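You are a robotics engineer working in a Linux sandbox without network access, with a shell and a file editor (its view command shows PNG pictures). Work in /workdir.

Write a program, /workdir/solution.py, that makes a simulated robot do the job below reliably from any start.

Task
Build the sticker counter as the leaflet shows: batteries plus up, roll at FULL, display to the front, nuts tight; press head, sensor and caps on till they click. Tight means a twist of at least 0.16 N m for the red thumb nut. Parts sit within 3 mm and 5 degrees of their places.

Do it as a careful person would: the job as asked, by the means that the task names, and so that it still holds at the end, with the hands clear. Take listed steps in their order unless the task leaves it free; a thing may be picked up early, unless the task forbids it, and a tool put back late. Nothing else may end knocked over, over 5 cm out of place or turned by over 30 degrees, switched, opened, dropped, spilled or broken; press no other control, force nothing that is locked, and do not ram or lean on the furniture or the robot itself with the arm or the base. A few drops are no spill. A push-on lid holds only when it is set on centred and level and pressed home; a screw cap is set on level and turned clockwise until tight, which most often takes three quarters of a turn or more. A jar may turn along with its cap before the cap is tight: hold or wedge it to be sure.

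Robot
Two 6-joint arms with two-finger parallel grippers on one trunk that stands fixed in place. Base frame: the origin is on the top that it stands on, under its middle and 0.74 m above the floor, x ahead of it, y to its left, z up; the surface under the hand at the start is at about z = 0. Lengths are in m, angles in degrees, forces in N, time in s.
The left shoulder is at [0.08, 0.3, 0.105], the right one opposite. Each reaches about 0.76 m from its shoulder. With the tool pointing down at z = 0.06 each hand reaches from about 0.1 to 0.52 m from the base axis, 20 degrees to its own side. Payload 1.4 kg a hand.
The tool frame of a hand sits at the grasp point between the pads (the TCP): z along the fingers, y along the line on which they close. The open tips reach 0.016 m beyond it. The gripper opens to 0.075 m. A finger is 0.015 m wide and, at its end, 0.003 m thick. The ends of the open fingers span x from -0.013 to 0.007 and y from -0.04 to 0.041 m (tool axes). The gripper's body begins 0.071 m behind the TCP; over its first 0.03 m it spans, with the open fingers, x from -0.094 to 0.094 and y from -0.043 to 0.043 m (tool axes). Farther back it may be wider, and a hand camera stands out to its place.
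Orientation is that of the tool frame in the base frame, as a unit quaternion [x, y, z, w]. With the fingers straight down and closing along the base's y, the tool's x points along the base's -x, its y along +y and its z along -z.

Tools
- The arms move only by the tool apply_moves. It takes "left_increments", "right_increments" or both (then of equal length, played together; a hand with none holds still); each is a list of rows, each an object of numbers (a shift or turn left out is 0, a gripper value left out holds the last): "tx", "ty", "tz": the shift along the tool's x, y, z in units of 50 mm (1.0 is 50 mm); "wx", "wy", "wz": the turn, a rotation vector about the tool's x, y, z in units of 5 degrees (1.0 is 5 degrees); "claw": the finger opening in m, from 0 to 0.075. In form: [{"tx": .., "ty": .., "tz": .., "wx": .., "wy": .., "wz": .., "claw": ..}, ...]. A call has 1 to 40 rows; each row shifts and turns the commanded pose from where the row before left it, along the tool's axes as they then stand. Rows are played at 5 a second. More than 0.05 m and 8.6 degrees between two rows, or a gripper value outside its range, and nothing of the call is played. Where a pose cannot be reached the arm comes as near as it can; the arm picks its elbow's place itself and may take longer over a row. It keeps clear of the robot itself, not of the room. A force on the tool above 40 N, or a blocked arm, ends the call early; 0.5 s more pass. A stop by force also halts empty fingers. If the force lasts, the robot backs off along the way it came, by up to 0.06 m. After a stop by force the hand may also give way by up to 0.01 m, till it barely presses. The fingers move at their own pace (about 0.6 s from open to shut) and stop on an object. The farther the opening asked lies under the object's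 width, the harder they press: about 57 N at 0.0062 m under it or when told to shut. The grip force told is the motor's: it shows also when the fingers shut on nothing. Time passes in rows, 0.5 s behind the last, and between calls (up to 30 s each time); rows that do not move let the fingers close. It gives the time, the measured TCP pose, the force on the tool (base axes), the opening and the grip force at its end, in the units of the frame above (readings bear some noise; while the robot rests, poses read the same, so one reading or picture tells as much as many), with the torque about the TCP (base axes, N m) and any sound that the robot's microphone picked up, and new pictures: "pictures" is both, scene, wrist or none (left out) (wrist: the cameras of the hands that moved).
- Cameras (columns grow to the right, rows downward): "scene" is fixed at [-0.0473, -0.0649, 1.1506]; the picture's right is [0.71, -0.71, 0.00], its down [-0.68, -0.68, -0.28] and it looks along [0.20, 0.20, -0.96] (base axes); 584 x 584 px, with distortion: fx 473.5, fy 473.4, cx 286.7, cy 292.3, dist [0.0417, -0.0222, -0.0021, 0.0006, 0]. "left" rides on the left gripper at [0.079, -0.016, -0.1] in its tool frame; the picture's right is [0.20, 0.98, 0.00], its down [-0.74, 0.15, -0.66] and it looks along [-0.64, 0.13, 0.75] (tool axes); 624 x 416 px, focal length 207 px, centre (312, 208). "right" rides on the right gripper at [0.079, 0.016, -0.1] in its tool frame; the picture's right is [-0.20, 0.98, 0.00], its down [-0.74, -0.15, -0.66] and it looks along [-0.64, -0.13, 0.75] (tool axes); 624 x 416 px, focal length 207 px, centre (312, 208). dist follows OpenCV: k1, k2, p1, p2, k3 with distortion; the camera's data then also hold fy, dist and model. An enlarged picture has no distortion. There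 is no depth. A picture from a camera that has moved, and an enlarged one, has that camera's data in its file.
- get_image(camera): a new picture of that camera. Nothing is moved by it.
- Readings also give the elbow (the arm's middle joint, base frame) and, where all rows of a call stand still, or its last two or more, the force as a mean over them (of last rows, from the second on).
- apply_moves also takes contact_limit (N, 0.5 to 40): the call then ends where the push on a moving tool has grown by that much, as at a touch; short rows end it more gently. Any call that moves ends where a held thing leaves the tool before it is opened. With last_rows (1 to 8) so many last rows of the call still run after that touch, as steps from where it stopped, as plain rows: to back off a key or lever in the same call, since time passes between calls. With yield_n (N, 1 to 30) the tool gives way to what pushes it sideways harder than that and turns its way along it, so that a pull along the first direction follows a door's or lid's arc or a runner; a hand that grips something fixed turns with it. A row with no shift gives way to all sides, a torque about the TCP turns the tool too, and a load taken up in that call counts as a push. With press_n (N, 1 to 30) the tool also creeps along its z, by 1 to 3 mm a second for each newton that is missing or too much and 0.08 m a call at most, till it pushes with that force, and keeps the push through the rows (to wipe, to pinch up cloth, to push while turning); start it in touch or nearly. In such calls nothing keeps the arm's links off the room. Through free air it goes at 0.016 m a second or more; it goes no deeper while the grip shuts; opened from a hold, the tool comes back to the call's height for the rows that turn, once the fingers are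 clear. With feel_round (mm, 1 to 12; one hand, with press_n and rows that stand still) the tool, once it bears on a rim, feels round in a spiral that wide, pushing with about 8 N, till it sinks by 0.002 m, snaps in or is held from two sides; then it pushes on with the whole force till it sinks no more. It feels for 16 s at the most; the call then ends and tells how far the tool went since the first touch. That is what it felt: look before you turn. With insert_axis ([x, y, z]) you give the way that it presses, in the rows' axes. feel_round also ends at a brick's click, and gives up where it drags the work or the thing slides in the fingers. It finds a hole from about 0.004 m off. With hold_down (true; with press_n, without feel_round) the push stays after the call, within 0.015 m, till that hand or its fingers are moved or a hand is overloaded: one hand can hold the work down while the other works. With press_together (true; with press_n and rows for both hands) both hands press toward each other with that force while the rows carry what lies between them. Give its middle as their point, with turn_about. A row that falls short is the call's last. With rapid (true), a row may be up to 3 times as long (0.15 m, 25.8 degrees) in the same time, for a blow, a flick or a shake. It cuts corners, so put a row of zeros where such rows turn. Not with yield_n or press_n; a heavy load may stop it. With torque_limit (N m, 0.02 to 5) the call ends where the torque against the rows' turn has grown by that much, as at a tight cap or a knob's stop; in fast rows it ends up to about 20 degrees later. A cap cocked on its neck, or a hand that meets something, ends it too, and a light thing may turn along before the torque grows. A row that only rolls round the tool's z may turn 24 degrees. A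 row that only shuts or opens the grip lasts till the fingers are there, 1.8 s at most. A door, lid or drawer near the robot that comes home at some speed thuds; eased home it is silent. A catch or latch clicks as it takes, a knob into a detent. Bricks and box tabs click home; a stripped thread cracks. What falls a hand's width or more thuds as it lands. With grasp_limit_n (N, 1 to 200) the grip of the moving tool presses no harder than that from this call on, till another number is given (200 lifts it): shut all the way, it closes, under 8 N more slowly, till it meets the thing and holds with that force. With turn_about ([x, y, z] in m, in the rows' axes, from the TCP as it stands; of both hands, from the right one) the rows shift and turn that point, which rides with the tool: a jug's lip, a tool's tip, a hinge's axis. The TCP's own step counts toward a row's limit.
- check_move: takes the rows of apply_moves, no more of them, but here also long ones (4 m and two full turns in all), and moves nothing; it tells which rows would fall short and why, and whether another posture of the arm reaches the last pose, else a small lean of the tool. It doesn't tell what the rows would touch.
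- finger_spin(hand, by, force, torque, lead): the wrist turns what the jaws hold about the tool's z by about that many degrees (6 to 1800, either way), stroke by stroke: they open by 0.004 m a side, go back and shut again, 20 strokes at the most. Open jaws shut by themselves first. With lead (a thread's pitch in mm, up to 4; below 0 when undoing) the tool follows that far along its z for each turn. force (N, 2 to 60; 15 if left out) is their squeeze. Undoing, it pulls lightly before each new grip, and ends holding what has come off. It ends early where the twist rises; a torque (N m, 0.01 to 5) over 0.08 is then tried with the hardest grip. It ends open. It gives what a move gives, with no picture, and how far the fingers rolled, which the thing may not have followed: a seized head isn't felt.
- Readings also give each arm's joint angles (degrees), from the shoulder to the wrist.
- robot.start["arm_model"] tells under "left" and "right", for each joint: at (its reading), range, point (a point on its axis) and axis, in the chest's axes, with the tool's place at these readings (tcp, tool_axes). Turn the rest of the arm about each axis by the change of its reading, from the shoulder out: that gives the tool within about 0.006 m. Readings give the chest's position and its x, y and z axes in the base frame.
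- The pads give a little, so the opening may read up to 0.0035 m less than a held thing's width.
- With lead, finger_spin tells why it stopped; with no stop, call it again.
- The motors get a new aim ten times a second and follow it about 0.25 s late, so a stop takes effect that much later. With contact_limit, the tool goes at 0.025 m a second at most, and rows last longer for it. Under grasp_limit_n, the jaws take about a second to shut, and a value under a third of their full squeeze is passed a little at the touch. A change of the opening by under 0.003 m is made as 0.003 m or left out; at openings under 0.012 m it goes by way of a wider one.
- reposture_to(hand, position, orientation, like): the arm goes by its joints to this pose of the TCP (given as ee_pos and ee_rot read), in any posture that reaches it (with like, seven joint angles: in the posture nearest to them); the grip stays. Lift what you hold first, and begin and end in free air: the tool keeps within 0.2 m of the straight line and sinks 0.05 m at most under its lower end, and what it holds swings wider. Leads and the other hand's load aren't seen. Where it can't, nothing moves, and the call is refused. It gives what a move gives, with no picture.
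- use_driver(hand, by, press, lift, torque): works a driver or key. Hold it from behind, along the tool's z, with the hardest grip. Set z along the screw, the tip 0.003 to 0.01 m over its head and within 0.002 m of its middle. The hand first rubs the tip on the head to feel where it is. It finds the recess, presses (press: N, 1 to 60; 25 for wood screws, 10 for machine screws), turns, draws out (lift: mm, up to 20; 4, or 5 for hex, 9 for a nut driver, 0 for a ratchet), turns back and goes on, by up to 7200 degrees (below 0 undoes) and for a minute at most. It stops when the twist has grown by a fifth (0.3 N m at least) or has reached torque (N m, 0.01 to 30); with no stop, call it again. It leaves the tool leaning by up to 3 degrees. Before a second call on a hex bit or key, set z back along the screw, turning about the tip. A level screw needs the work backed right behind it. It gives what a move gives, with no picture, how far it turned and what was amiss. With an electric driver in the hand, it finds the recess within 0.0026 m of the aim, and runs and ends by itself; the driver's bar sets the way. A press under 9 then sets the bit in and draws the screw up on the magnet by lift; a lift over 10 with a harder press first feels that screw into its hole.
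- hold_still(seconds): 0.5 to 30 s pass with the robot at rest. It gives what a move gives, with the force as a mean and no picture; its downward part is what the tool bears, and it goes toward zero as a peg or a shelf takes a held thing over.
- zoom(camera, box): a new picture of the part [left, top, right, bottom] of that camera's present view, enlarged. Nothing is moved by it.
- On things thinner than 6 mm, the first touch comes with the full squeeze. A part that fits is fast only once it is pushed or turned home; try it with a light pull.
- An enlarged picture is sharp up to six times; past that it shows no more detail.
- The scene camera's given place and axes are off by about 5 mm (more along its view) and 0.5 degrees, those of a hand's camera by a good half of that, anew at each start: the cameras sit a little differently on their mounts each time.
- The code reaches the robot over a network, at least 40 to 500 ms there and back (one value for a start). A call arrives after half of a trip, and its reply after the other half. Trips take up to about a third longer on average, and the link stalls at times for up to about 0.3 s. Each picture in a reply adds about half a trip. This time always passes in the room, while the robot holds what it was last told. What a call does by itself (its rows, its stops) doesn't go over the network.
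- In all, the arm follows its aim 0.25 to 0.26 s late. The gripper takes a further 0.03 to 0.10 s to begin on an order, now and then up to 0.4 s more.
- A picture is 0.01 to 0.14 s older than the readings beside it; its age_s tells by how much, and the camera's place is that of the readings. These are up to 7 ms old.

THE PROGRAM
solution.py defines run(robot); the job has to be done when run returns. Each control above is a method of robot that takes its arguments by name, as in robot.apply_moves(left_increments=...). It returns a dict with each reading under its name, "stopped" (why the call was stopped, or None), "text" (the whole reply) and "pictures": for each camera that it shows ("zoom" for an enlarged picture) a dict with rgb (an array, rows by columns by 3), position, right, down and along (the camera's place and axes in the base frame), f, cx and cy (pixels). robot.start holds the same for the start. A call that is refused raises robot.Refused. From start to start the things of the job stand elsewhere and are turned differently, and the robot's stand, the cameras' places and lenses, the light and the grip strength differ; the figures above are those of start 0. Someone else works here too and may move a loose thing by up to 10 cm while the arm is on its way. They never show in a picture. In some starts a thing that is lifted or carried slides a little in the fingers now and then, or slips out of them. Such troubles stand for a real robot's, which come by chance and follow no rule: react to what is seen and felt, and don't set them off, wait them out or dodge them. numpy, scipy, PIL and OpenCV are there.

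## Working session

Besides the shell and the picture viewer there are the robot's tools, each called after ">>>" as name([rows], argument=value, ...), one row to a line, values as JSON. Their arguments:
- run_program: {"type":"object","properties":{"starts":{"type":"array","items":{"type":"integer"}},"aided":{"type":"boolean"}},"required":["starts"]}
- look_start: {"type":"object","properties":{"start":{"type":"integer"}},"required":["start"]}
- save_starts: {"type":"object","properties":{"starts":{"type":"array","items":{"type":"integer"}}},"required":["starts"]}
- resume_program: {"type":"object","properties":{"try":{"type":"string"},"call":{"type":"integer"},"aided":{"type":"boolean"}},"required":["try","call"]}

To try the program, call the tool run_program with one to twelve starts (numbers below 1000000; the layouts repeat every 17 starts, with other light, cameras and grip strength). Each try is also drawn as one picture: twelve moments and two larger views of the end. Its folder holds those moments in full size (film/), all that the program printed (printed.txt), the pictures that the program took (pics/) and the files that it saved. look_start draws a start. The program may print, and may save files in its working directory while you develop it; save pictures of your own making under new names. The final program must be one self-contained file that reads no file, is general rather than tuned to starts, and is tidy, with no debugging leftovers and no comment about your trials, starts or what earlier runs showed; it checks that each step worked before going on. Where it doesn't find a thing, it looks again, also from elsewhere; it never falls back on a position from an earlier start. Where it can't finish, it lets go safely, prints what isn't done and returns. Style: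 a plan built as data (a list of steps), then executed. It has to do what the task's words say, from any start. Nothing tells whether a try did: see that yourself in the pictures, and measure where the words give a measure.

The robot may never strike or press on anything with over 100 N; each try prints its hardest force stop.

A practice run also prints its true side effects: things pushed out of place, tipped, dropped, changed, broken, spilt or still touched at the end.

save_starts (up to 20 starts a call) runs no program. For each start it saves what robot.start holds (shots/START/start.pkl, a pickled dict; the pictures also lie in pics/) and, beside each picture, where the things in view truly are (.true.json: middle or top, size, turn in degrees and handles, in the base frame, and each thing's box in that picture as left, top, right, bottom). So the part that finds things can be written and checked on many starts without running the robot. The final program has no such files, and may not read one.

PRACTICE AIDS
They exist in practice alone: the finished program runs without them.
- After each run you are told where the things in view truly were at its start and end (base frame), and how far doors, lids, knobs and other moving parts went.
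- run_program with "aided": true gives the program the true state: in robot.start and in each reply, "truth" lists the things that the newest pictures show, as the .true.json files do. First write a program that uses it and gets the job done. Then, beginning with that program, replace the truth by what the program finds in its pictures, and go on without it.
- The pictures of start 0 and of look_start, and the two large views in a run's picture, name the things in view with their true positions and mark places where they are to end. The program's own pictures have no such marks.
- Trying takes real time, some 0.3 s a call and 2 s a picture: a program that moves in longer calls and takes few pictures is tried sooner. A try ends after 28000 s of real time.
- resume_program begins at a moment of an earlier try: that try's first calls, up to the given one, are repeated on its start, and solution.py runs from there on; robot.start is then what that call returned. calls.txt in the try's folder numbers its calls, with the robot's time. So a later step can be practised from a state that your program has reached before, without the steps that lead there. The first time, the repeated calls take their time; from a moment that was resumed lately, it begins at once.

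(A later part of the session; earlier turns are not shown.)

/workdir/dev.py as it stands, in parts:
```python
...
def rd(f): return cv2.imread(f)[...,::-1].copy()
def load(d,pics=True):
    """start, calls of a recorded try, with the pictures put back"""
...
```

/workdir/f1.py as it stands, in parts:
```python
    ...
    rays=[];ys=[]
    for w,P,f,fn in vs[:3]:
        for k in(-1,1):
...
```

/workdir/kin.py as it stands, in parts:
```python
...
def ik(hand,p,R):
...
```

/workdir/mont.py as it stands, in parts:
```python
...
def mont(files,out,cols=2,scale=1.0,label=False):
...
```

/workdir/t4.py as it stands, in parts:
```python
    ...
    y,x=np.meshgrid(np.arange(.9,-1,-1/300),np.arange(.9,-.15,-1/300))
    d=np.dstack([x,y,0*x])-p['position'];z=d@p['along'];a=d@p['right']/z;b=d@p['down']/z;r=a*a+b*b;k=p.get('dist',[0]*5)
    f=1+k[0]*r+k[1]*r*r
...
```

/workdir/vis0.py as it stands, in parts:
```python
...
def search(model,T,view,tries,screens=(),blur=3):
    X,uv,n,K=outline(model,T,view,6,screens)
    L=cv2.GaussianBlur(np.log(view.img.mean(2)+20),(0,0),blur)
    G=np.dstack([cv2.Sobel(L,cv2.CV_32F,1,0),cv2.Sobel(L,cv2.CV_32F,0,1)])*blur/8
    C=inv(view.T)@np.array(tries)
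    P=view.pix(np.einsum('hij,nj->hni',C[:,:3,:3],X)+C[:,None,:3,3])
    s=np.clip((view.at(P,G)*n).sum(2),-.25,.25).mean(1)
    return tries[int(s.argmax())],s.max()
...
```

View /workdir/v/a.png

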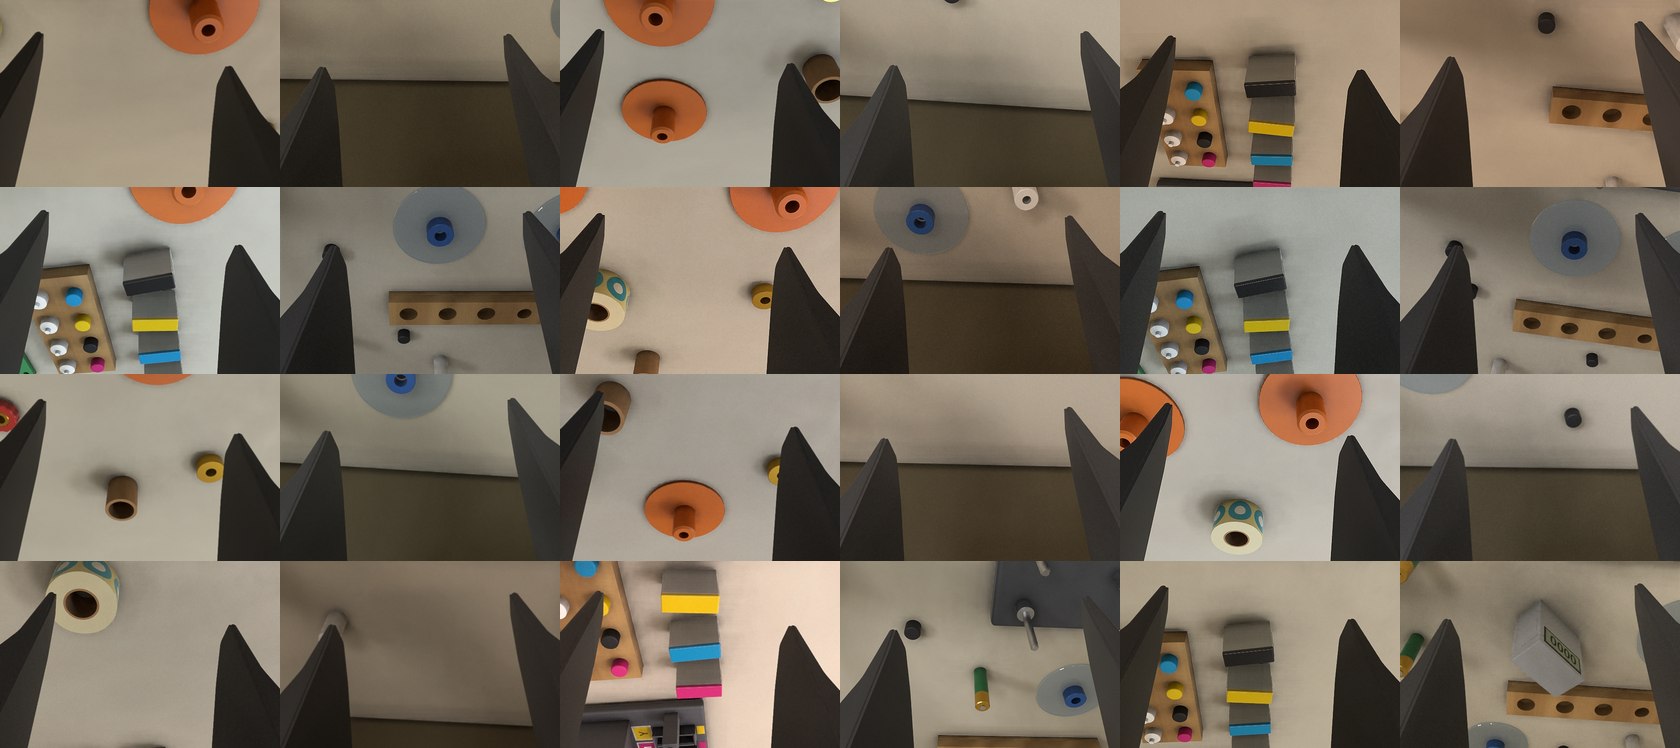

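```bash
mkdir -p /workdir/src && cd /workdir && cat > src/a_geom.py <<'E'
"""Builds the sticker counter of the leaflet with a two-armed robot."""
import itertools
from collections import namedtuple

import cv2
import numpy as np
from scipy.spatial import ConvexHull
from scipy.spatial.transform import Rotation

MM = 0.001
DEG = np.pi / 180
UP = np.array([0.0, 0.0, 1.0])
SIDE = {"left": 1, "right": -1}


# ---------------------------------------------------------------- poses

def rot(vector):
    return cv2.Rodrigues(np.asarray(vector, float))[0]


def pose(R=None, p=(0, 0, 0)):
    T = np.eye(4)
    T[:3, 3] = p
    if R is not None:
        T[:3, :3] = R
    return T


def upright(x, y, z=0.0, yaw=0.0):
    return pose(rot(UP * yaw), (x, y, z))


def inv(T):
    return pose(T[:3, :3].T, -T[:3, :3].T @ T[:3, 3])


def put(T, points):
    return np.asarray(points, float) @ T[:3, :3].T + T[:3, 3]


def shifted(T, by):
    return pose(T[:3, :3], T[:3, 3] + by)


def twist(x):
    """The pose for a rotation vector x[:3] and a shift x[3:]."""
    return pose(rot(x[:3]), x[3:])


def untwist(T):
    return np.r_[Rotation.from_matrix(T[:3, :3]).as_rotvec(), T[:3, 3]]


def heading(T):
    return np.arctan2(T[1, 0], T[0, 0])


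def wrap(angle, period=2 * np.pi):
    return (angle + period / 2) % period - period / 2


def norm(v):
    return np.linalg.norm(v, axis=-1)


def unit(v):
    return v / np.maximum(norm(v), 1e-12)[..., None]


def grid(*axes):
    return np.stack(np.meshgrid(*axes, indexing="ij"), -1).reshape(-1, len(axes))


def tool_rot(yaw, lean):
    """Fingers down and closing level; they lean forward along the heading yaw."""
    return rot(UP * yaw) @ rot([0, np.pi - lean, 0])


# ---------------------------------------------------------------- kinematics

JOINT_LOW = np.array([-148, -88, 2, -88, -88, -118]) * DEG
JOINT_HIGH = np.array([148, 118, 175, 88, 88, 118]) * DEG
JOINT_AXES = np.eye(3)[[2, 1, 1, 1, 2, 0]]
LINKS = np.array([[0.02, 0, 0], [0, 0, 0.264], [0.245, 0, 0.06], [0.074, 0, 0], [0, 0, 0]])
FLANGE = pose(rot([0, np.pi / 2, 0])) @ pose(None, (0.044, 0, 0.1663))


def shoulder(side):
    return np.array([0.06, 0.3 * SIDE[side], 0.105])


def joint_frames(side, q):
    """The frames of the six joints and, last, of the tool."""
    frames, T = [], np.eye(4)
    for link, axis, angle in zip([shoulder(side), *LINKS], JOINT_AXES, q - [0, 0, np.pi / 2, 0, 0, 0]):
        T = T @ pose(rot(axis * angle), link)
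        frames.append(T)
    return frames + [T @ FLANGE]


def forward(side, q):
    return joint_frames(side, q)[-1]


def inverse(side, T):
    """Joint angles (elbow up) for tool poses T[..., 4, 4]; NaN where out of reach."""
    x, y, z, p = (T[..., :3, k] for k in range(4))
    w = p - 0.1663 * z - 0.044 * x - shoulder(side)
    q1 = np.arctan2(w[..., 1], w[..., 0])
    out = np.stack([np.cos(q1), np.sin(q1), 0 * q1], -1)
    across = np.cross(UP, out)
    q5 = np.arcsin(np.clip((z * across).sum(-1), -1, 1))
    pitch = np.arctan2(-z[..., 2], (z * out).sum(-1))
    q6 = np.arctan2((x * across).sum(-1), (y * across).sum(-1))
    r = np.hypot(w[..., 0], w[..., 1]) - 0.02 - 0.074 * np.cos(pitch)
    h = w[..., 2] + 0.074 * np.sin(pitch)
    d, upper, fore = np.hypot(r, h), 0.264, np.hypot(0.245, 0.06)
    with np.errstate(invalid="ignore"):
        q2 = np.arctan2(r, h) - np.arccos((upper**2 + d**2 - fore**2) / (2 * upper * d))
        q3 = np.pi - np.arccos((upper**2 + fore**2 - d**2) / (2 * upper * fore)) + np.arctan2(0.06, 0.245)
    return np.stack([q1, q2, q3, pitch + np.pi / 2 - q2 - q3, q5, q6], -1)


def joint_margin(q):
    """How far (rad) the joints are from their ends and the elbow from being straight."""
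    gap = np.minimum(q - JOINT_LOW, JOINT_HIGH - q).min(-1)
    return np.nan_to_num(np.minimum(gap, (q[..., 2] - 35 * DEG) / 2), nan=-1.0)

E
cat > src/b_shapes.py <<'E'

# ---------------------------------------------------------------- shapes (given in mm)
# A model is a list of pieces.  A piece tells its edges and its skin as seen from an
# eye, the planes that bound it (for hiding) and its distance from points.

def spaced(a, b, step):
    n = max(2, int(norm(b - a) / step))
    return a + (b - a) * ((np.arange(n) + 0.5) / n)[:, None]


def circle(n):
    angle = np.arange(n) * 2 * np.pi / n
    return np.c_[np.cos(angle), np.sin(angle), 0 * angle]


def along_line(a, b, normal, step):
    X = spaced(a, b, step)
    return X, np.tile(unit(b - a), (len(X), 1)), np.tile(normal, (len(X), 1))


class Piece:
    planes = None
    stuff = None

    def edges(self, eye, step):
        return ()

    def skin(self, eye, step):
        return np.zeros((0, 3))

    def distance(self, X):
        return np.full(X.shape[:-1], np.inf)


class Ring(Piece):
    """A level circle; with stuff, a patch of that colour on the face that it lies in."""

    def __init__(self, r, z, stuff=None, x=0, y=0, inner=0):
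        self.centre, self.r, self.inner, self.stuff = np.array([x, y, z]) * MM, r * MM, inner * MM, stuff

    def edges(self, eye, step):
        N = circle(int(np.clip(2 * np.pi * self.r / step, 10, 90)))
        yield self.centre + self.r * N, np.cross(UP, N), N

    def skin(self, eye, step):
        if self.stuff is None:
            return super().skin(eye, step)
        radii = spaced(np.array([self.inner]), np.array([self.r]), step)[:, 0]
        return np.concatenate([self.centre + r * circle(max(6, int(2 * np.pi * r / step))) for r in radii])


class Drum(Piece):
    """An upright cylinder; its top face is open inside the radius inner."""

    def __init__(self, r, z0, z1, stuff, x=0, y=0, inner=0, rims=(True, True)):
        self.centre, self.r, self.stuff = np.array([x, y, (z0 + z1) / 2]) * MM, r * MM, stuff
        self.half = (z1 - z0) / 2 * MM
        self.top = Ring(r, z1, stuff, x, y, inner) if inner < r else Piece()
        self.rims = [Ring(r, z, None, x, y) for z, shown in zip((z0, z1), rims) if shown]
        N = np.r_[circle(12), [UP, -UP]]
        self.planes = np.c_[N, N @ self.centre + np.r_[[0.95 * self.r] * 12, [self.half - 0.2 * MM] * 2]]

    def flank(self, eye, share):
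        """The normal of the wall at a share (-1 to 1) of its visible arc."""
        d = (eye - self.centre)[:2]
        angle = np.arctan2(d[1], d[0]) + share * np.arccos(min(self.r / norm(d), 1))
        return np.array([np.cos(angle), np.sin(angle), 0])

    def edges(self, eye, step):
        for rim in self.rims:
            yield from rim.edges(eye, step)
        if norm((eye - self.centre)[:2]) > self.r:
            for n in (self.flank(eye, -1), self.flank(eye, 1)):
                middle = self.centre + self.r * n
                yield along_line(middle - self.half * UP, middle + self.half * UP, n, step)

    def skin(self, eye, step):
        wall = [self.centre + self.r * self.flank(eye, share) for share in np.linspace(-0.5, 0.5, 2 + int(self.r / step))]
        wall = [spaced(m - self.half * UP, m + self.half * UP, 1.5 * step) for m in wall if self.half > 2 * MM]
        return np.concatenate([self.top.skin(eye, step), *wall])

    def distance(self, X):
        d = X - self.centre
        return gap_to_box(np.stack([norm(d[..., :2]) - self.r, abs(d[..., 2]) - self.half], -1))


class Block(Piece):
    """A box whose edges are rounded with the radius soft."""

    def __init__(self, sx, sy, z0, z1, stuff, x=0, y=0, soft=0):
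        self.centre, self.half = np.array([x, y, (z0 + z1) / 2]) * MM, np.array([sx, sy, z1 - z0]) * MM / 2
        self.soft, self.stuff = soft * MM, stuff
        N = np.r_[np.eye(3), -np.eye(3)]
        self.planes = np.c_[N, N @ self.centre + np.tile(self.half, 2) - 0.2 * MM - 0.45 * self.soft]

    def edges(self, eye, step):
        E, half = np.eye(3), self.half - self.soft
        for k, a, b in itertools.product(range(3), (-1, 1), (-1, 1)):
            u, v = a * E[(k + 1) % 3], b * E[(k + 2) % 3]
            middle = self.centre + half * (u + v)
            sight = (eye - middle) * (1 - E[k])
            faces = int(sight @ u > self.soft) + int(sight @ v > self.soft)
            if faces == 0 or (faces == 2 and self.soft > 1.2 * MM):
                continue
            n = unit(np.cross(E[k], sight))
            n *= np.sign(n @ (u + v))
            middle = middle + self.soft * (0.7 * (u + v) if faces == 2 else n)
            yield along_line(middle - half[k] * E[k], middle + half[k] * E[k], n, step)

    def skin(self, eye, step):
        ticks = [spaced(np.array([-h]), np.array([h]), step)[:, 0] for h in self.half]
        facing = np.sign(eye - self.centre) * self.half
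        return self.centre + np.concatenate([grid(*ticks[:k], [facing[k]], *ticks[k + 1:]) for k in range(3)])

    def distance(self, X):
        return gap_to_box(abs(X - self.centre) - self.half)


class Wire(Piece):
    """An outline given by its corners, with the direction in which the outside lies."""

    def __init__(self, corners, outward, stuff):
        self.corners, self.outward, self.stuff = np.array(corners) * MM, np.array(outward, float), stuff
        self.centre = self.corners.mean(0)

    def edges(self, eye, step):
        for a, b in zip(self.corners, self.corners[1:]):
            yield along_line(a, b, self.outward, step)


class Hull(Piece):
    """A convex body that only hides things and is kept clear of."""

    def __init__(self, corners):
        self.centre = np.mean(corners, 0) * MM
        planes = np.unique(np.round(ConvexHull(np.array(corners) * MM).equations, 6), axis=0)
        self.planes = planes * [1, 1, 1, -1]

    def distance(self, X):
        return (X @ self.planes[:, :3].T - self.planes[:, 3]).max(-1)


def gap_to_box(excess):
    return norm(np.maximum(excess, 0)) + np.minimum(excess.max(-1), 0)


def hidden(model, eye, X):
    """Which of the points X the model hides from the eye."""
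    out = np.zeros(len(X), bool)
    for piece in model:
        if piece.planes is not None:
            rate = (X - eye) @ piece.planes[:, :3].T
            t = (piece.planes[:, 3] - piece.planes[:, :3] @ eye) / np.where(abs(rate) < 1e-12, 1e-12, rate)
            out |= np.where(rate < 0, t, 0).max(1).clip(0) < np.where(rate >= 0, t, 1).min(1).clip(None, 1)
    return out

E
cat > src/d_fit.py <<'E'

# ---------------------------------------------------------------- fitting models to pictures

class View:
    """A picture with its camera pose T and the things (model, pose) that screen it."""

    def __init__(self, picture):
        self.rgb = picture["rgb"].astype(np.float32)
        u, _, vt = np.linalg.svd(np.array([picture["right"], picture["down"], picture["along"]]).T)
        self.T = self.told = pose(u @ vt, picture["position"])
        self.f, self.middle = picture["f"], np.array([picture["cx"], picture["cy"]]) - 0.5
        self.size = np.array(self.rgb.shape[1::-1])
        self.screens = []
        self.memo = {}

    def pixels(self, X):
        """Pixels of points in the camera's frame."""
        return self.middle + self.f * X[..., :2] / np.maximum(X[..., 2:], 1e-3)

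    def project(self, X):
        return self.pixels(put(inv(self.T), X))

    def inside(self, uv, border=0):
        return ((uv >= border) & (uv <= self.size - 1 - border)).all(-1)

    def on_level(self, uv, z):
        """Where the rays through pixels meet the level z (far off, if they rise)."""
        rays = np.concatenate([(uv - self.middle) / self.f, np.ones_like(uv[..., :1])], -1) @ self.T[:3, :3].T
        return self.T[:3, 3] + rays * ((z - self.T[2, 3]) / np.minimum(rays[..., 2:], -1e-3))

    def sample(self, uv, image=None):
        uv = uv.astype(np.float32)
        return cv2.remap(self.rgb if image is None else image, uv[..., 0], uv[..., 1],
                         cv2.INTER_LINEAR, borderMode=cv2.BORDER_REPLICATE)

    def shows(self, X, others=()):
        """Which points are in the picture and not screened."""
        Xc = put(inv(self.T), X)
        ok = (Xc[:, 2] > 0.02) & self.inside(self.pixels(Xc), 4)
        for model, T in [(m, self.T @ C) for m, C in self.screens] + list(others):
            M = inv(T)
            ok[ok] = ~hidden(model, put(M, self.T[:3, 3]), put(M, X[ok]))
        return ok


Outline = namedtuple("Outline", "X uv normal piece")
Fit = namedtuple("Fit", "T info support count")


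def outline(model, T, view, spacing=6, others=()):
    """The visible edge points of a model: in its frame, in the picture, and their outward normals."""
    C = inv(view.T) @ T
    eye = inv(C)[:3, 3]
    rows = [(*edge, np.full(len(edge[0]), k)) for k, piece in enumerate(model)
            for edge in piece.edges(eye, spacing * max(norm(piece.centre - eye), 0.05) / view.f)]
    X, D, N, K = (np.concatenate(column) for column in zip(*rows))
    ok = view.shows(put(T, X), others) & ~hidden(model, eye, X)
    X, D, N, K = X[ok], D[ok], N[ok], K[ok]
    uv = view.pixels(put(C, X))
    normal = unit(view.pixels(put(C, X + 1e-4 * D)) - uv)[:, ::-1] * [-1, 1]
    normal *= np.sign(((view.pixels(put(C, X + 1e-4 * N)) - uv) * normal).sum(1) + 1e-12)[:, None]
    return Outline(X, uv, normal, K)


def edge_candidates(view, model, line, reach):
    """Offsets (px) of the colour steps across each edge point, and their weights."""
    steps = np.arange(-reach - 3, reach + 4.0)
    across = line.uv[:, None] + steps[None, :, None] * line.normal[:, None]
    sideways = (line.normal[:, ::-1] * [-1, 1])[:, None]
    P = sum(view.sample(across + k * sideways) for k in (-1.5, 0, 1.5)) / 3
    slope = norm((P[:, 3:-1] - P[:, 1:-3]) * 0.5 + (P[:, 4:] - P[:, :-4]) * 0.25)
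    a, b, c = slope[:, :-2], slope[:, 1:-1], slope[:, 2:]
    offset = steps[3:-3] + np.clip(0.5 * (a - c) / np.minimum(a - 2 * b + c, -1e-6), -0.5, 0.5)
    weight = np.clip((b / (P[:, 3:-3].mean(2) + 30) - 0.05) / 0.25, 0, 1) * (b >= a) * (b > c)
    inner, outer = P[:, :-6].mean(2), P[:, 6:].mean(2)
    dark = np.array([model[k].stuff in ("plate", "finger") for k in line.piece])
    weight[dark] *= 3 * ((outer > 1.3 * inner) & (inner < 130))[dark]
    return offset, weight


def fit_edges(model, T, views, prior, reaches=(12, 6, 3, 2), others=(), spacing=6):
    """Refines the pose T of a model; prior is the information on its twist about T."""
    T0, fit = T, Fit(T, 0 * prior, 0.0, 0)
    for reach in reaches:
        seen = []
        for view in views:
            line = outline(model, T, view, spacing, others)
            if len(line.X) > 3:
                width = int(reach * max(1, (view.f / 210) ** 0.7)) + 1
                seen.append((view, line, width, *edge_candidates(view, model, line, width)))
        for k in range(5 if seen else 0):
            info, pull, found = np.zeros((6, 6)), -prior @ untwist(inv(T0) @ T), []
            for view, line, width, offset, weight in seen:
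                C = inv(view.T) @ T
                Xc = put(C, line.X)
                sigma = max(0.5 * width * 0.75**k, 0.6)
                miss = offset - ((view.pixels(Xc) - line.uv) * line.normal).sum(1)[:, None]
                share = weight * np.exp(-0.5 * (miss / sigma) ** 2)
                total = share.sum(1)
                rate = np.c_[line.normal, -(line.normal * Xc[:, :2]).sum(1) / Xc[:, 2]] @ C[:3, :3] * view.f / Xc[:, 2:]
                J = np.c_[np.cross(line.X, rate), rate]
                found.append(total / (total + 0.15))
                W = found[-1] / (2.5 * sigma) ** 2
                info += J.T @ (J * W[:, None])
                pull += J.T @ (W * (share * miss).sum(1) / (total + 1e-9))
            T = T @ twist(np.linalg.solve(info + prior, pull))
            found = np.concatenate(found)
            fit = Fit(T, info, found.mean(), len(found))
    return fit


def best_outline(model, tries, view, blur=3):
    """Of the poses tries, the one at which the outline of a dark model fits best."""
    line = outline(model, tries[len(tries) // 2], view)
    if len(line.X) < 4:
        return tries[len(tries) // 2]
    light = cv2.GaussianBlur(np.log(view.rgb.mean(2) + 20), (0, 0), blur)
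    slope = np.dstack([cv2.Sobel(light, cv2.CV_32F, 1, 0), cv2.Sobel(light, cv2.CV_32F, 0, 1)]) * blur / 8
    C = inv(view.T) @ np.array(tries)
    uv = view.pixels(np.einsum("hij,nj->hni", C[:, :3, :3], line.X) + C[:, None, :3, 3])
    return tries[int(np.clip((view.sample(uv, slope) * line.normal).sum(2), -0.25, 0.25).mean(1).argmax())]


def spread(turn, shift):
    """Information matrix of a twist from its standard deviations (degrees, mm)."""
    return np.diag(np.r_[np.broadcast_to(turn, 3) * DEG, np.broadcast_to(shift, 3) * MM] ** -2.0)

E
cat > lib.py <<'E'
# loads the parts in src/ into one namespace for offline work
import glob as _g
from dev import *
def note(*a): print(*[('%.3g' % x) if isinstance(x, float) else x for x in a])
for _f in sorted(_g.glob('/workdir/src/[a-y]_*.py')): exec(compile(open(_f).read(),_f,'exec'))
from mont import mont
def draw(view,model,T,sc=1,col=(255,0,0),im=None,px=4,others=()):
    im=cv2.resize(view.rgb.astype(np.uint8),None,fx=sc,fy=sc,interpolation=cv2.INTER_CUBIC) if im is None else im
    for u in outline(model,T,view,px,others).uv: cv2.circle(im,tuple(np.round(((u+.5)*sc-.5)*16).astype(int)),10,col,-1,cv2.LINE_AA,4)
    return im
E
cat mont.py; cat > f3.py <<'E'
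from lib import *
from scipy.optimize import least_squares
import kin
T=pose(tool_rot(.5,.3),[.3,.1,.1]);q=inverse('left',T);print(np.degrees(q),kin.ik('left',T[:3,3],T[:3,:3]),abs(forward('left',q)-T).max())
CAM={'left':np.array([[.20326,-.73841,-.64299,.07906],[.97912,.15268,.13419,-.01652],[-.00092,-.65684,.75403,-.09958],[0,0,0,1]])}
CAM['right']=np.diag([1,-1,1,1.])@CAM['left']@np.diag([-1,1,1,1.])
g0=np.array([4.7,3,16, 6.9,6.8,-15, 8,20,-45, -6.4,15, -13,-4, -24,-24,  4.7,16.3])
def model(g,w):
    m=[]
    for k in(-1,1):
        y=w*500
        m.append(Wire([[g[0],k*(y+g[1]),g[2]],[g[3],k*(y+g[4]),g[5]],[g[6],k*(y+g[7]),g[8]]],[0,k,0],'finger'))
        if w>.07:
            m.append(Wire([[g[15],k*y,g[16]],[g[9],k*y,g[10]],[g[11],k*y,g[12]],[g[13],k*y,g[14]]],[0,-k,0],'finger'))
        m.append(Wire([[g[15],k*y,g[16]],[g[15],k*(y+2.4),g[16]]],[0,0,1],'finger'))
    return m
S=[]
for d,h,vs in pickle.load(open('f1.pkl','rb')):
    V=[]
    for w,P,f,fn in vs:
        p=json.load(open(fn[:-3]+'json'));p['rgb']=rd(fn);v=View(p);v.T=CAM[h];V.append((w,v))
    M=model(g0,.075);T=best_outline(M,[pose(None,x) for x in grid(*[np.arange(-8,9,1.)*MM]*3)],V[0][1])
    f=fit_edges(M,T,[V[0][1]],spread(.3,4),(4,2,1));S.append([d,h,V,f.T])
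g=g0.copy()
for rnd in range(6):
    data=[]
    for i,(d,h,V,T) in enumerate(S):
        for w,v in V:
            M=model(g,w);L=outline(M,T,v,8);off,wt=edge_candidates(v,M,L,8 if rnd<2 else 3);j=(wt*np.exp(-(off/6)**2)).argmax(1);r=np.arange(len(j));ok=wt[r,j]>1
            # barycentric place on the wire
            seg=[];
            for X,k in zip(L.X,L.piece):
                c=M[k].corners;t=((X-c[:-1])*(c[1:]-c[:-1])).sum(1)/norm(c[1:]-c[:-1])**2;e=norm(c[:-1]+t.clip(0,1)[:,None]*(c[1:]-c[:-1])-X);a=e.argmin();seg.append((k,a,t[a]))
            G=np.zeros((len(L.X),3,len(g)))
            for p in range(len(g)):
                M2=model(g+np.eye(len(g))[p],w);G[:,:,p]=np.array([M2[k].corners[a]*(1-t)+M2[k].corners[a+1]*t for k,a,t in seg])-L.X
            C=inv(v.T)@T;Xc=put(C,L.X);rate=np.c_[L.normal,-(L.normal*Xc[:,:2]).sum(1)/Xc[:,2]]@C[:3,:3]*v.f/Xc[:,2:]
            data.append((i,np.c_[np.cross(L.X,rate),rate][ok],np.einsum('ni,nip->np',rate,G)[ok],off[r,j][ok]))
    n=len(g)+6*len(S);H=np.zeros((n,n));b=np.zeros(n);rr=[]
    for i,J,G,r in data:
        idx=np.r_[np.arange(len(g)),len(g)+6*i+np.arange(6)];A=np.c_[G,J];W=1/(1+(r/1.)**2)/1.**2;H[np.ix_(idx,idx)]+=A.T@(A*W[:,None]);b[idx]+=A.T@(W*r);rr+=list(r)
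    H[:len(g),:len(g)]+=np.eye(len(g))/3**2
    for i,s in enumerate(S):
        idx=len(g)+6*i+np.arange(6);C=CAM[s[1]];e=untwist(inv(C)@inv(s[3])@C)
        Jp=np.array([(untwist(inv(C)@inv(s[3]@twist(1e-6*x))@C)-e)/1e-6 for x in np.eye(6)]).T;P=spread(.25,2.5)
        H[np.ix_(idx,idx)]+=Jp.T@P@Jp;b[idx]-=Jp.T@P@e
    x=np.linalg.solve(H,b);g+=x[:len(g)]
    for i,s in enumerate(S): s[3]=s[3]@twist(x[len(g)+6*i:][:6])
    print(np.median(np.abs(rr)).round(2),g)
E=np.array([untwist(inv(CAM[s[1]])@inv(s[3])@CAM[s[1]]) for s in S]);E=np.c_[E[:,:3]/DEG,E[:,3:]/MM];print(E.std(0),E.mean(0));print(E[:,3:].T)
mont([draw(v,model(g,w),S[i][3]) for i in(0,5) for w,v in [S[i][2][0],S[i][2][3]]],'v/a.png',2,1)
E
python3 f3.py
```

```text
import sys
from PIL import Image, ImageDraw
def mont(files,out,cols=2,scale=1.0,label=False):
    ims=[Image.open(f).convert('RGB') if isinstance(f,str) else Image.fromarray(f) for f in files]
    if scale!=1: ims=[i.resize((int(i.width*scale),int(i.height*scale)),Image.LANCZOS) for i in ims]
    w=max(i.width for i in ims);h=max(i.height for i in ims)
    rows=(len(ims)+cols-1)//cols
    M=Image.new('RGB',(w*cols,h*rows))
    for k,i in enumerate(ims):
        if label and isinstance(files[k],str): ImageDraw.Draw(i).text((2,2),files[k].split('/')[-1],fill=(255,255,0))
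        M.paste(i,((k%cols)*w,(k//cols)*h))
    M.save(out)
if __name__=='__main__':
    mont(sys.argv[4:],sys.argv[1],int(sys.argv[2]),float(sys.argv[3]),True)
[-41.03   6.67 102.04  65.16  16.09 -68.81] [-41.03   6.67 102.04  65.16  16.09 -68.81] 2.2226379540909374e-16
1.71 [  5.73   3.    16.07   7.85   6.8  -13.91   8.79  20.17 -44.89  -5.83  16.27 -14.24  -1.65 -26.67 -22.53   5.84  16.55]
1.52 [  5.98   2.95  16.08   8.01   6.84 -13.85   8.66  20.18 -44.89  -5.39  16.04 -16.16  -0.35 -28.54 -21.42   6.13  16.22]
0.87 [  5.91   3.    16.09   7.85   6.95 -13.66   7.86  20.61 -44.73  -5.05  15.78 -16.72   1.35 -29.34 -20.95   6.21  15.92]
0.62 [  5.96   2.99  16.09   7.54   7.1  -13.07   7.12  21.03 -44.54  -4.67  15.66 -18.02   0.55 -29.41 -20.91   6.31  15.75]
0.35 [  6.09   2.89  16.08   7.     7.33 -12.34   6.73  21.17 -44.48  -4.61  15.55 -18.62  -0.12 -29.39 -20.92   6.36  15.57]
0.22 [  6.21   2.78  16.07   6.56   7.56 -11.95   6.56  21.2  -44.46  -4.63  15.5  -19.07  -0.63 -29.25 -20.99   6.38  15.48]
[0.15 0.25 0.2  1.64 1.86 3.63] [ 0.01 -0.    0.01 -0.43  0.09  0.09]
[[ 1.25  1.19  1.02 -3.53 -2.15 -1.84 -0.1  -3.82  1.91  0.86  0.01 -3.07 -0.33  0.92  1.7   1.09 -0.13 -1.84 -1.06 -0.34  1.2  -1.56  0.02 -1.65]
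 [-1.61 -2.59 -0.75 -1.3  -3.14  2.43  1.23  0.66  1.26  0.77  0.63  1.99  0.87  2.13  3.51 -1.25  0.38 -0.09  0.03 -0.62 -1.22 -4.54  1.61  1.68]
 [ 1.36 -1.94  2.26  2.22  1.26 -0.24  4.78  3.38 -1.09 -6.16  4.03 -4.85  6.01 -2.05  4.94 -2.7  -3.8  -4.07 -5.61 -4.51  3.53  3.31 -0.54  2.59]]
```

View /workdir/v/a.png

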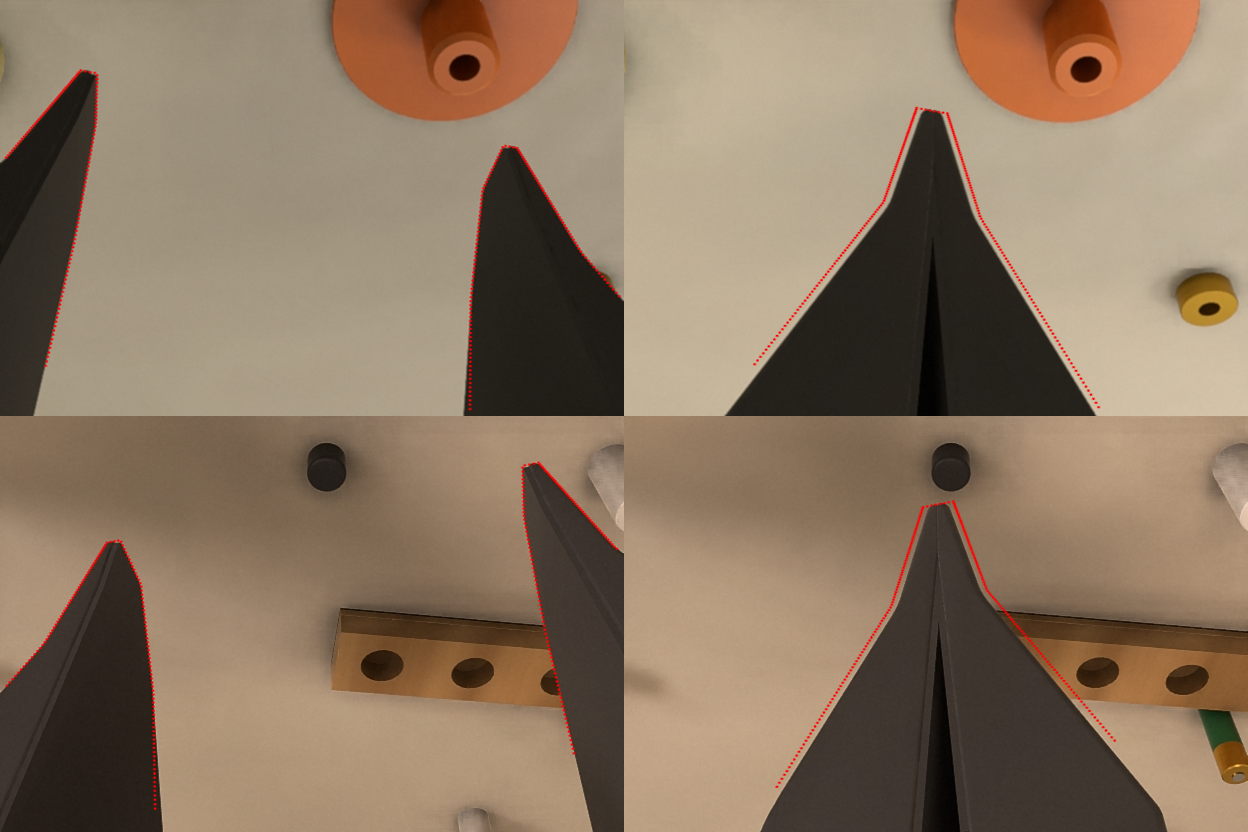

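```bash
cd /workdir && python3 - <<'E'
s=open('f3.py').read()
s=s.replace("for w,P,f,fn in vs:","for w,P,f,fn in vs[:3]:").replace("g0=np.array([4.7,3,16, 6.9,6.8,-15, 8,20,-45, -6.4,15, -13,-4, -24,-24,  4.7,16.3])","g0=np.array([6.2,2.8,16.07,6.56,7.56,-11.95,6.56,21.2,-44.46,-4.63,15.5,-17,-3,-29.25,-24,6.38,15.48,0,0,0,0])")
s=s.replace("Wire([[g[15],k*y,g[16]],[g[9],k*y,g[10]],[g[11],k*y,g[12]],[g[13],k*y,g[14]]],[0,-k,0],'finger'))","Wire([[g[15],k*(y+g[17]),g[16]],[g[9],k*(y+g[18]),g[10]],[g[11],k*(y+g[19]),g[12]],[g[13],k*(y+g[20]),g[14]]],[0,-k,0],'finger'))")
s=s.replace("if w>.07:","if w>.07 or k==sd:").replace("def model(g,w):","def model(g,w,sd=0):").replace("model(g,w)","model(g,w,SIDE[h])").replace("[p],w)","[p],w,SIDE[h])").replace("range(6):","range(10):").replace("8 if rnd<2 else 3","8 if rnd<4 else 4").replace("S[i][2][3]","S[i][2][2]")
s=s.replace("for i in(0,5) for w,v in","for i in(0,5) for h in [S[i][1]] for w,v in")
open('f3.py','w').write(s)
E
python3 f3.py | tail -6
```

```text
0.11 [  6.15   2.79  16.07   6.34   7.69 -11.82   6.5   21.24 -44.45  -4.68  15.57 -17.37   1.71 -36.59 -19.5    6.33  15.45   0.02   0.02   0.05   1.35]
0.11 [  6.15   2.79  16.07   6.34   7.69 -11.82   6.5   21.24 -44.45  -4.68  15.56 -17.37   1.71 -36.59 -19.5    6.33  15.45   0.02   0.02   0.05   1.35]
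[0.13 0.2  0.17 1.82 1.67 3.61] [ 0.01  0.   -0.   -0.43  0.13  0.11]
[[ 1.37  1.96  1.16 -3.69 -2.05 -1.96 -0.01 -3.82  1.95  0.98  0.11 -3.24 -0.19  0.97  1.77  1.1   0.01 -1.97 -0.88 -0.49  1.33 -3.33  0.09 -1.59]
 [-1.64 -1.71 -0.81 -1.4  -3.31  2.36  1.14  0.64  1.19  0.63  0.53  1.93  0.82  2.17  3.49 -1.2   0.29  0.03 -0.03 -0.72 -1.3  -3.05  1.54  1.5 ]
 [ 1.42 -1.3   2.31  2.25  1.26 -0.18  4.72  3.44 -1.1  -6.1   4.   -4.81  6.04 -2.01  5.05 -2.69 -3.85 -4.07 -5.64 -4.54  3.52  2.85 -0.56  2.7 ]]
```

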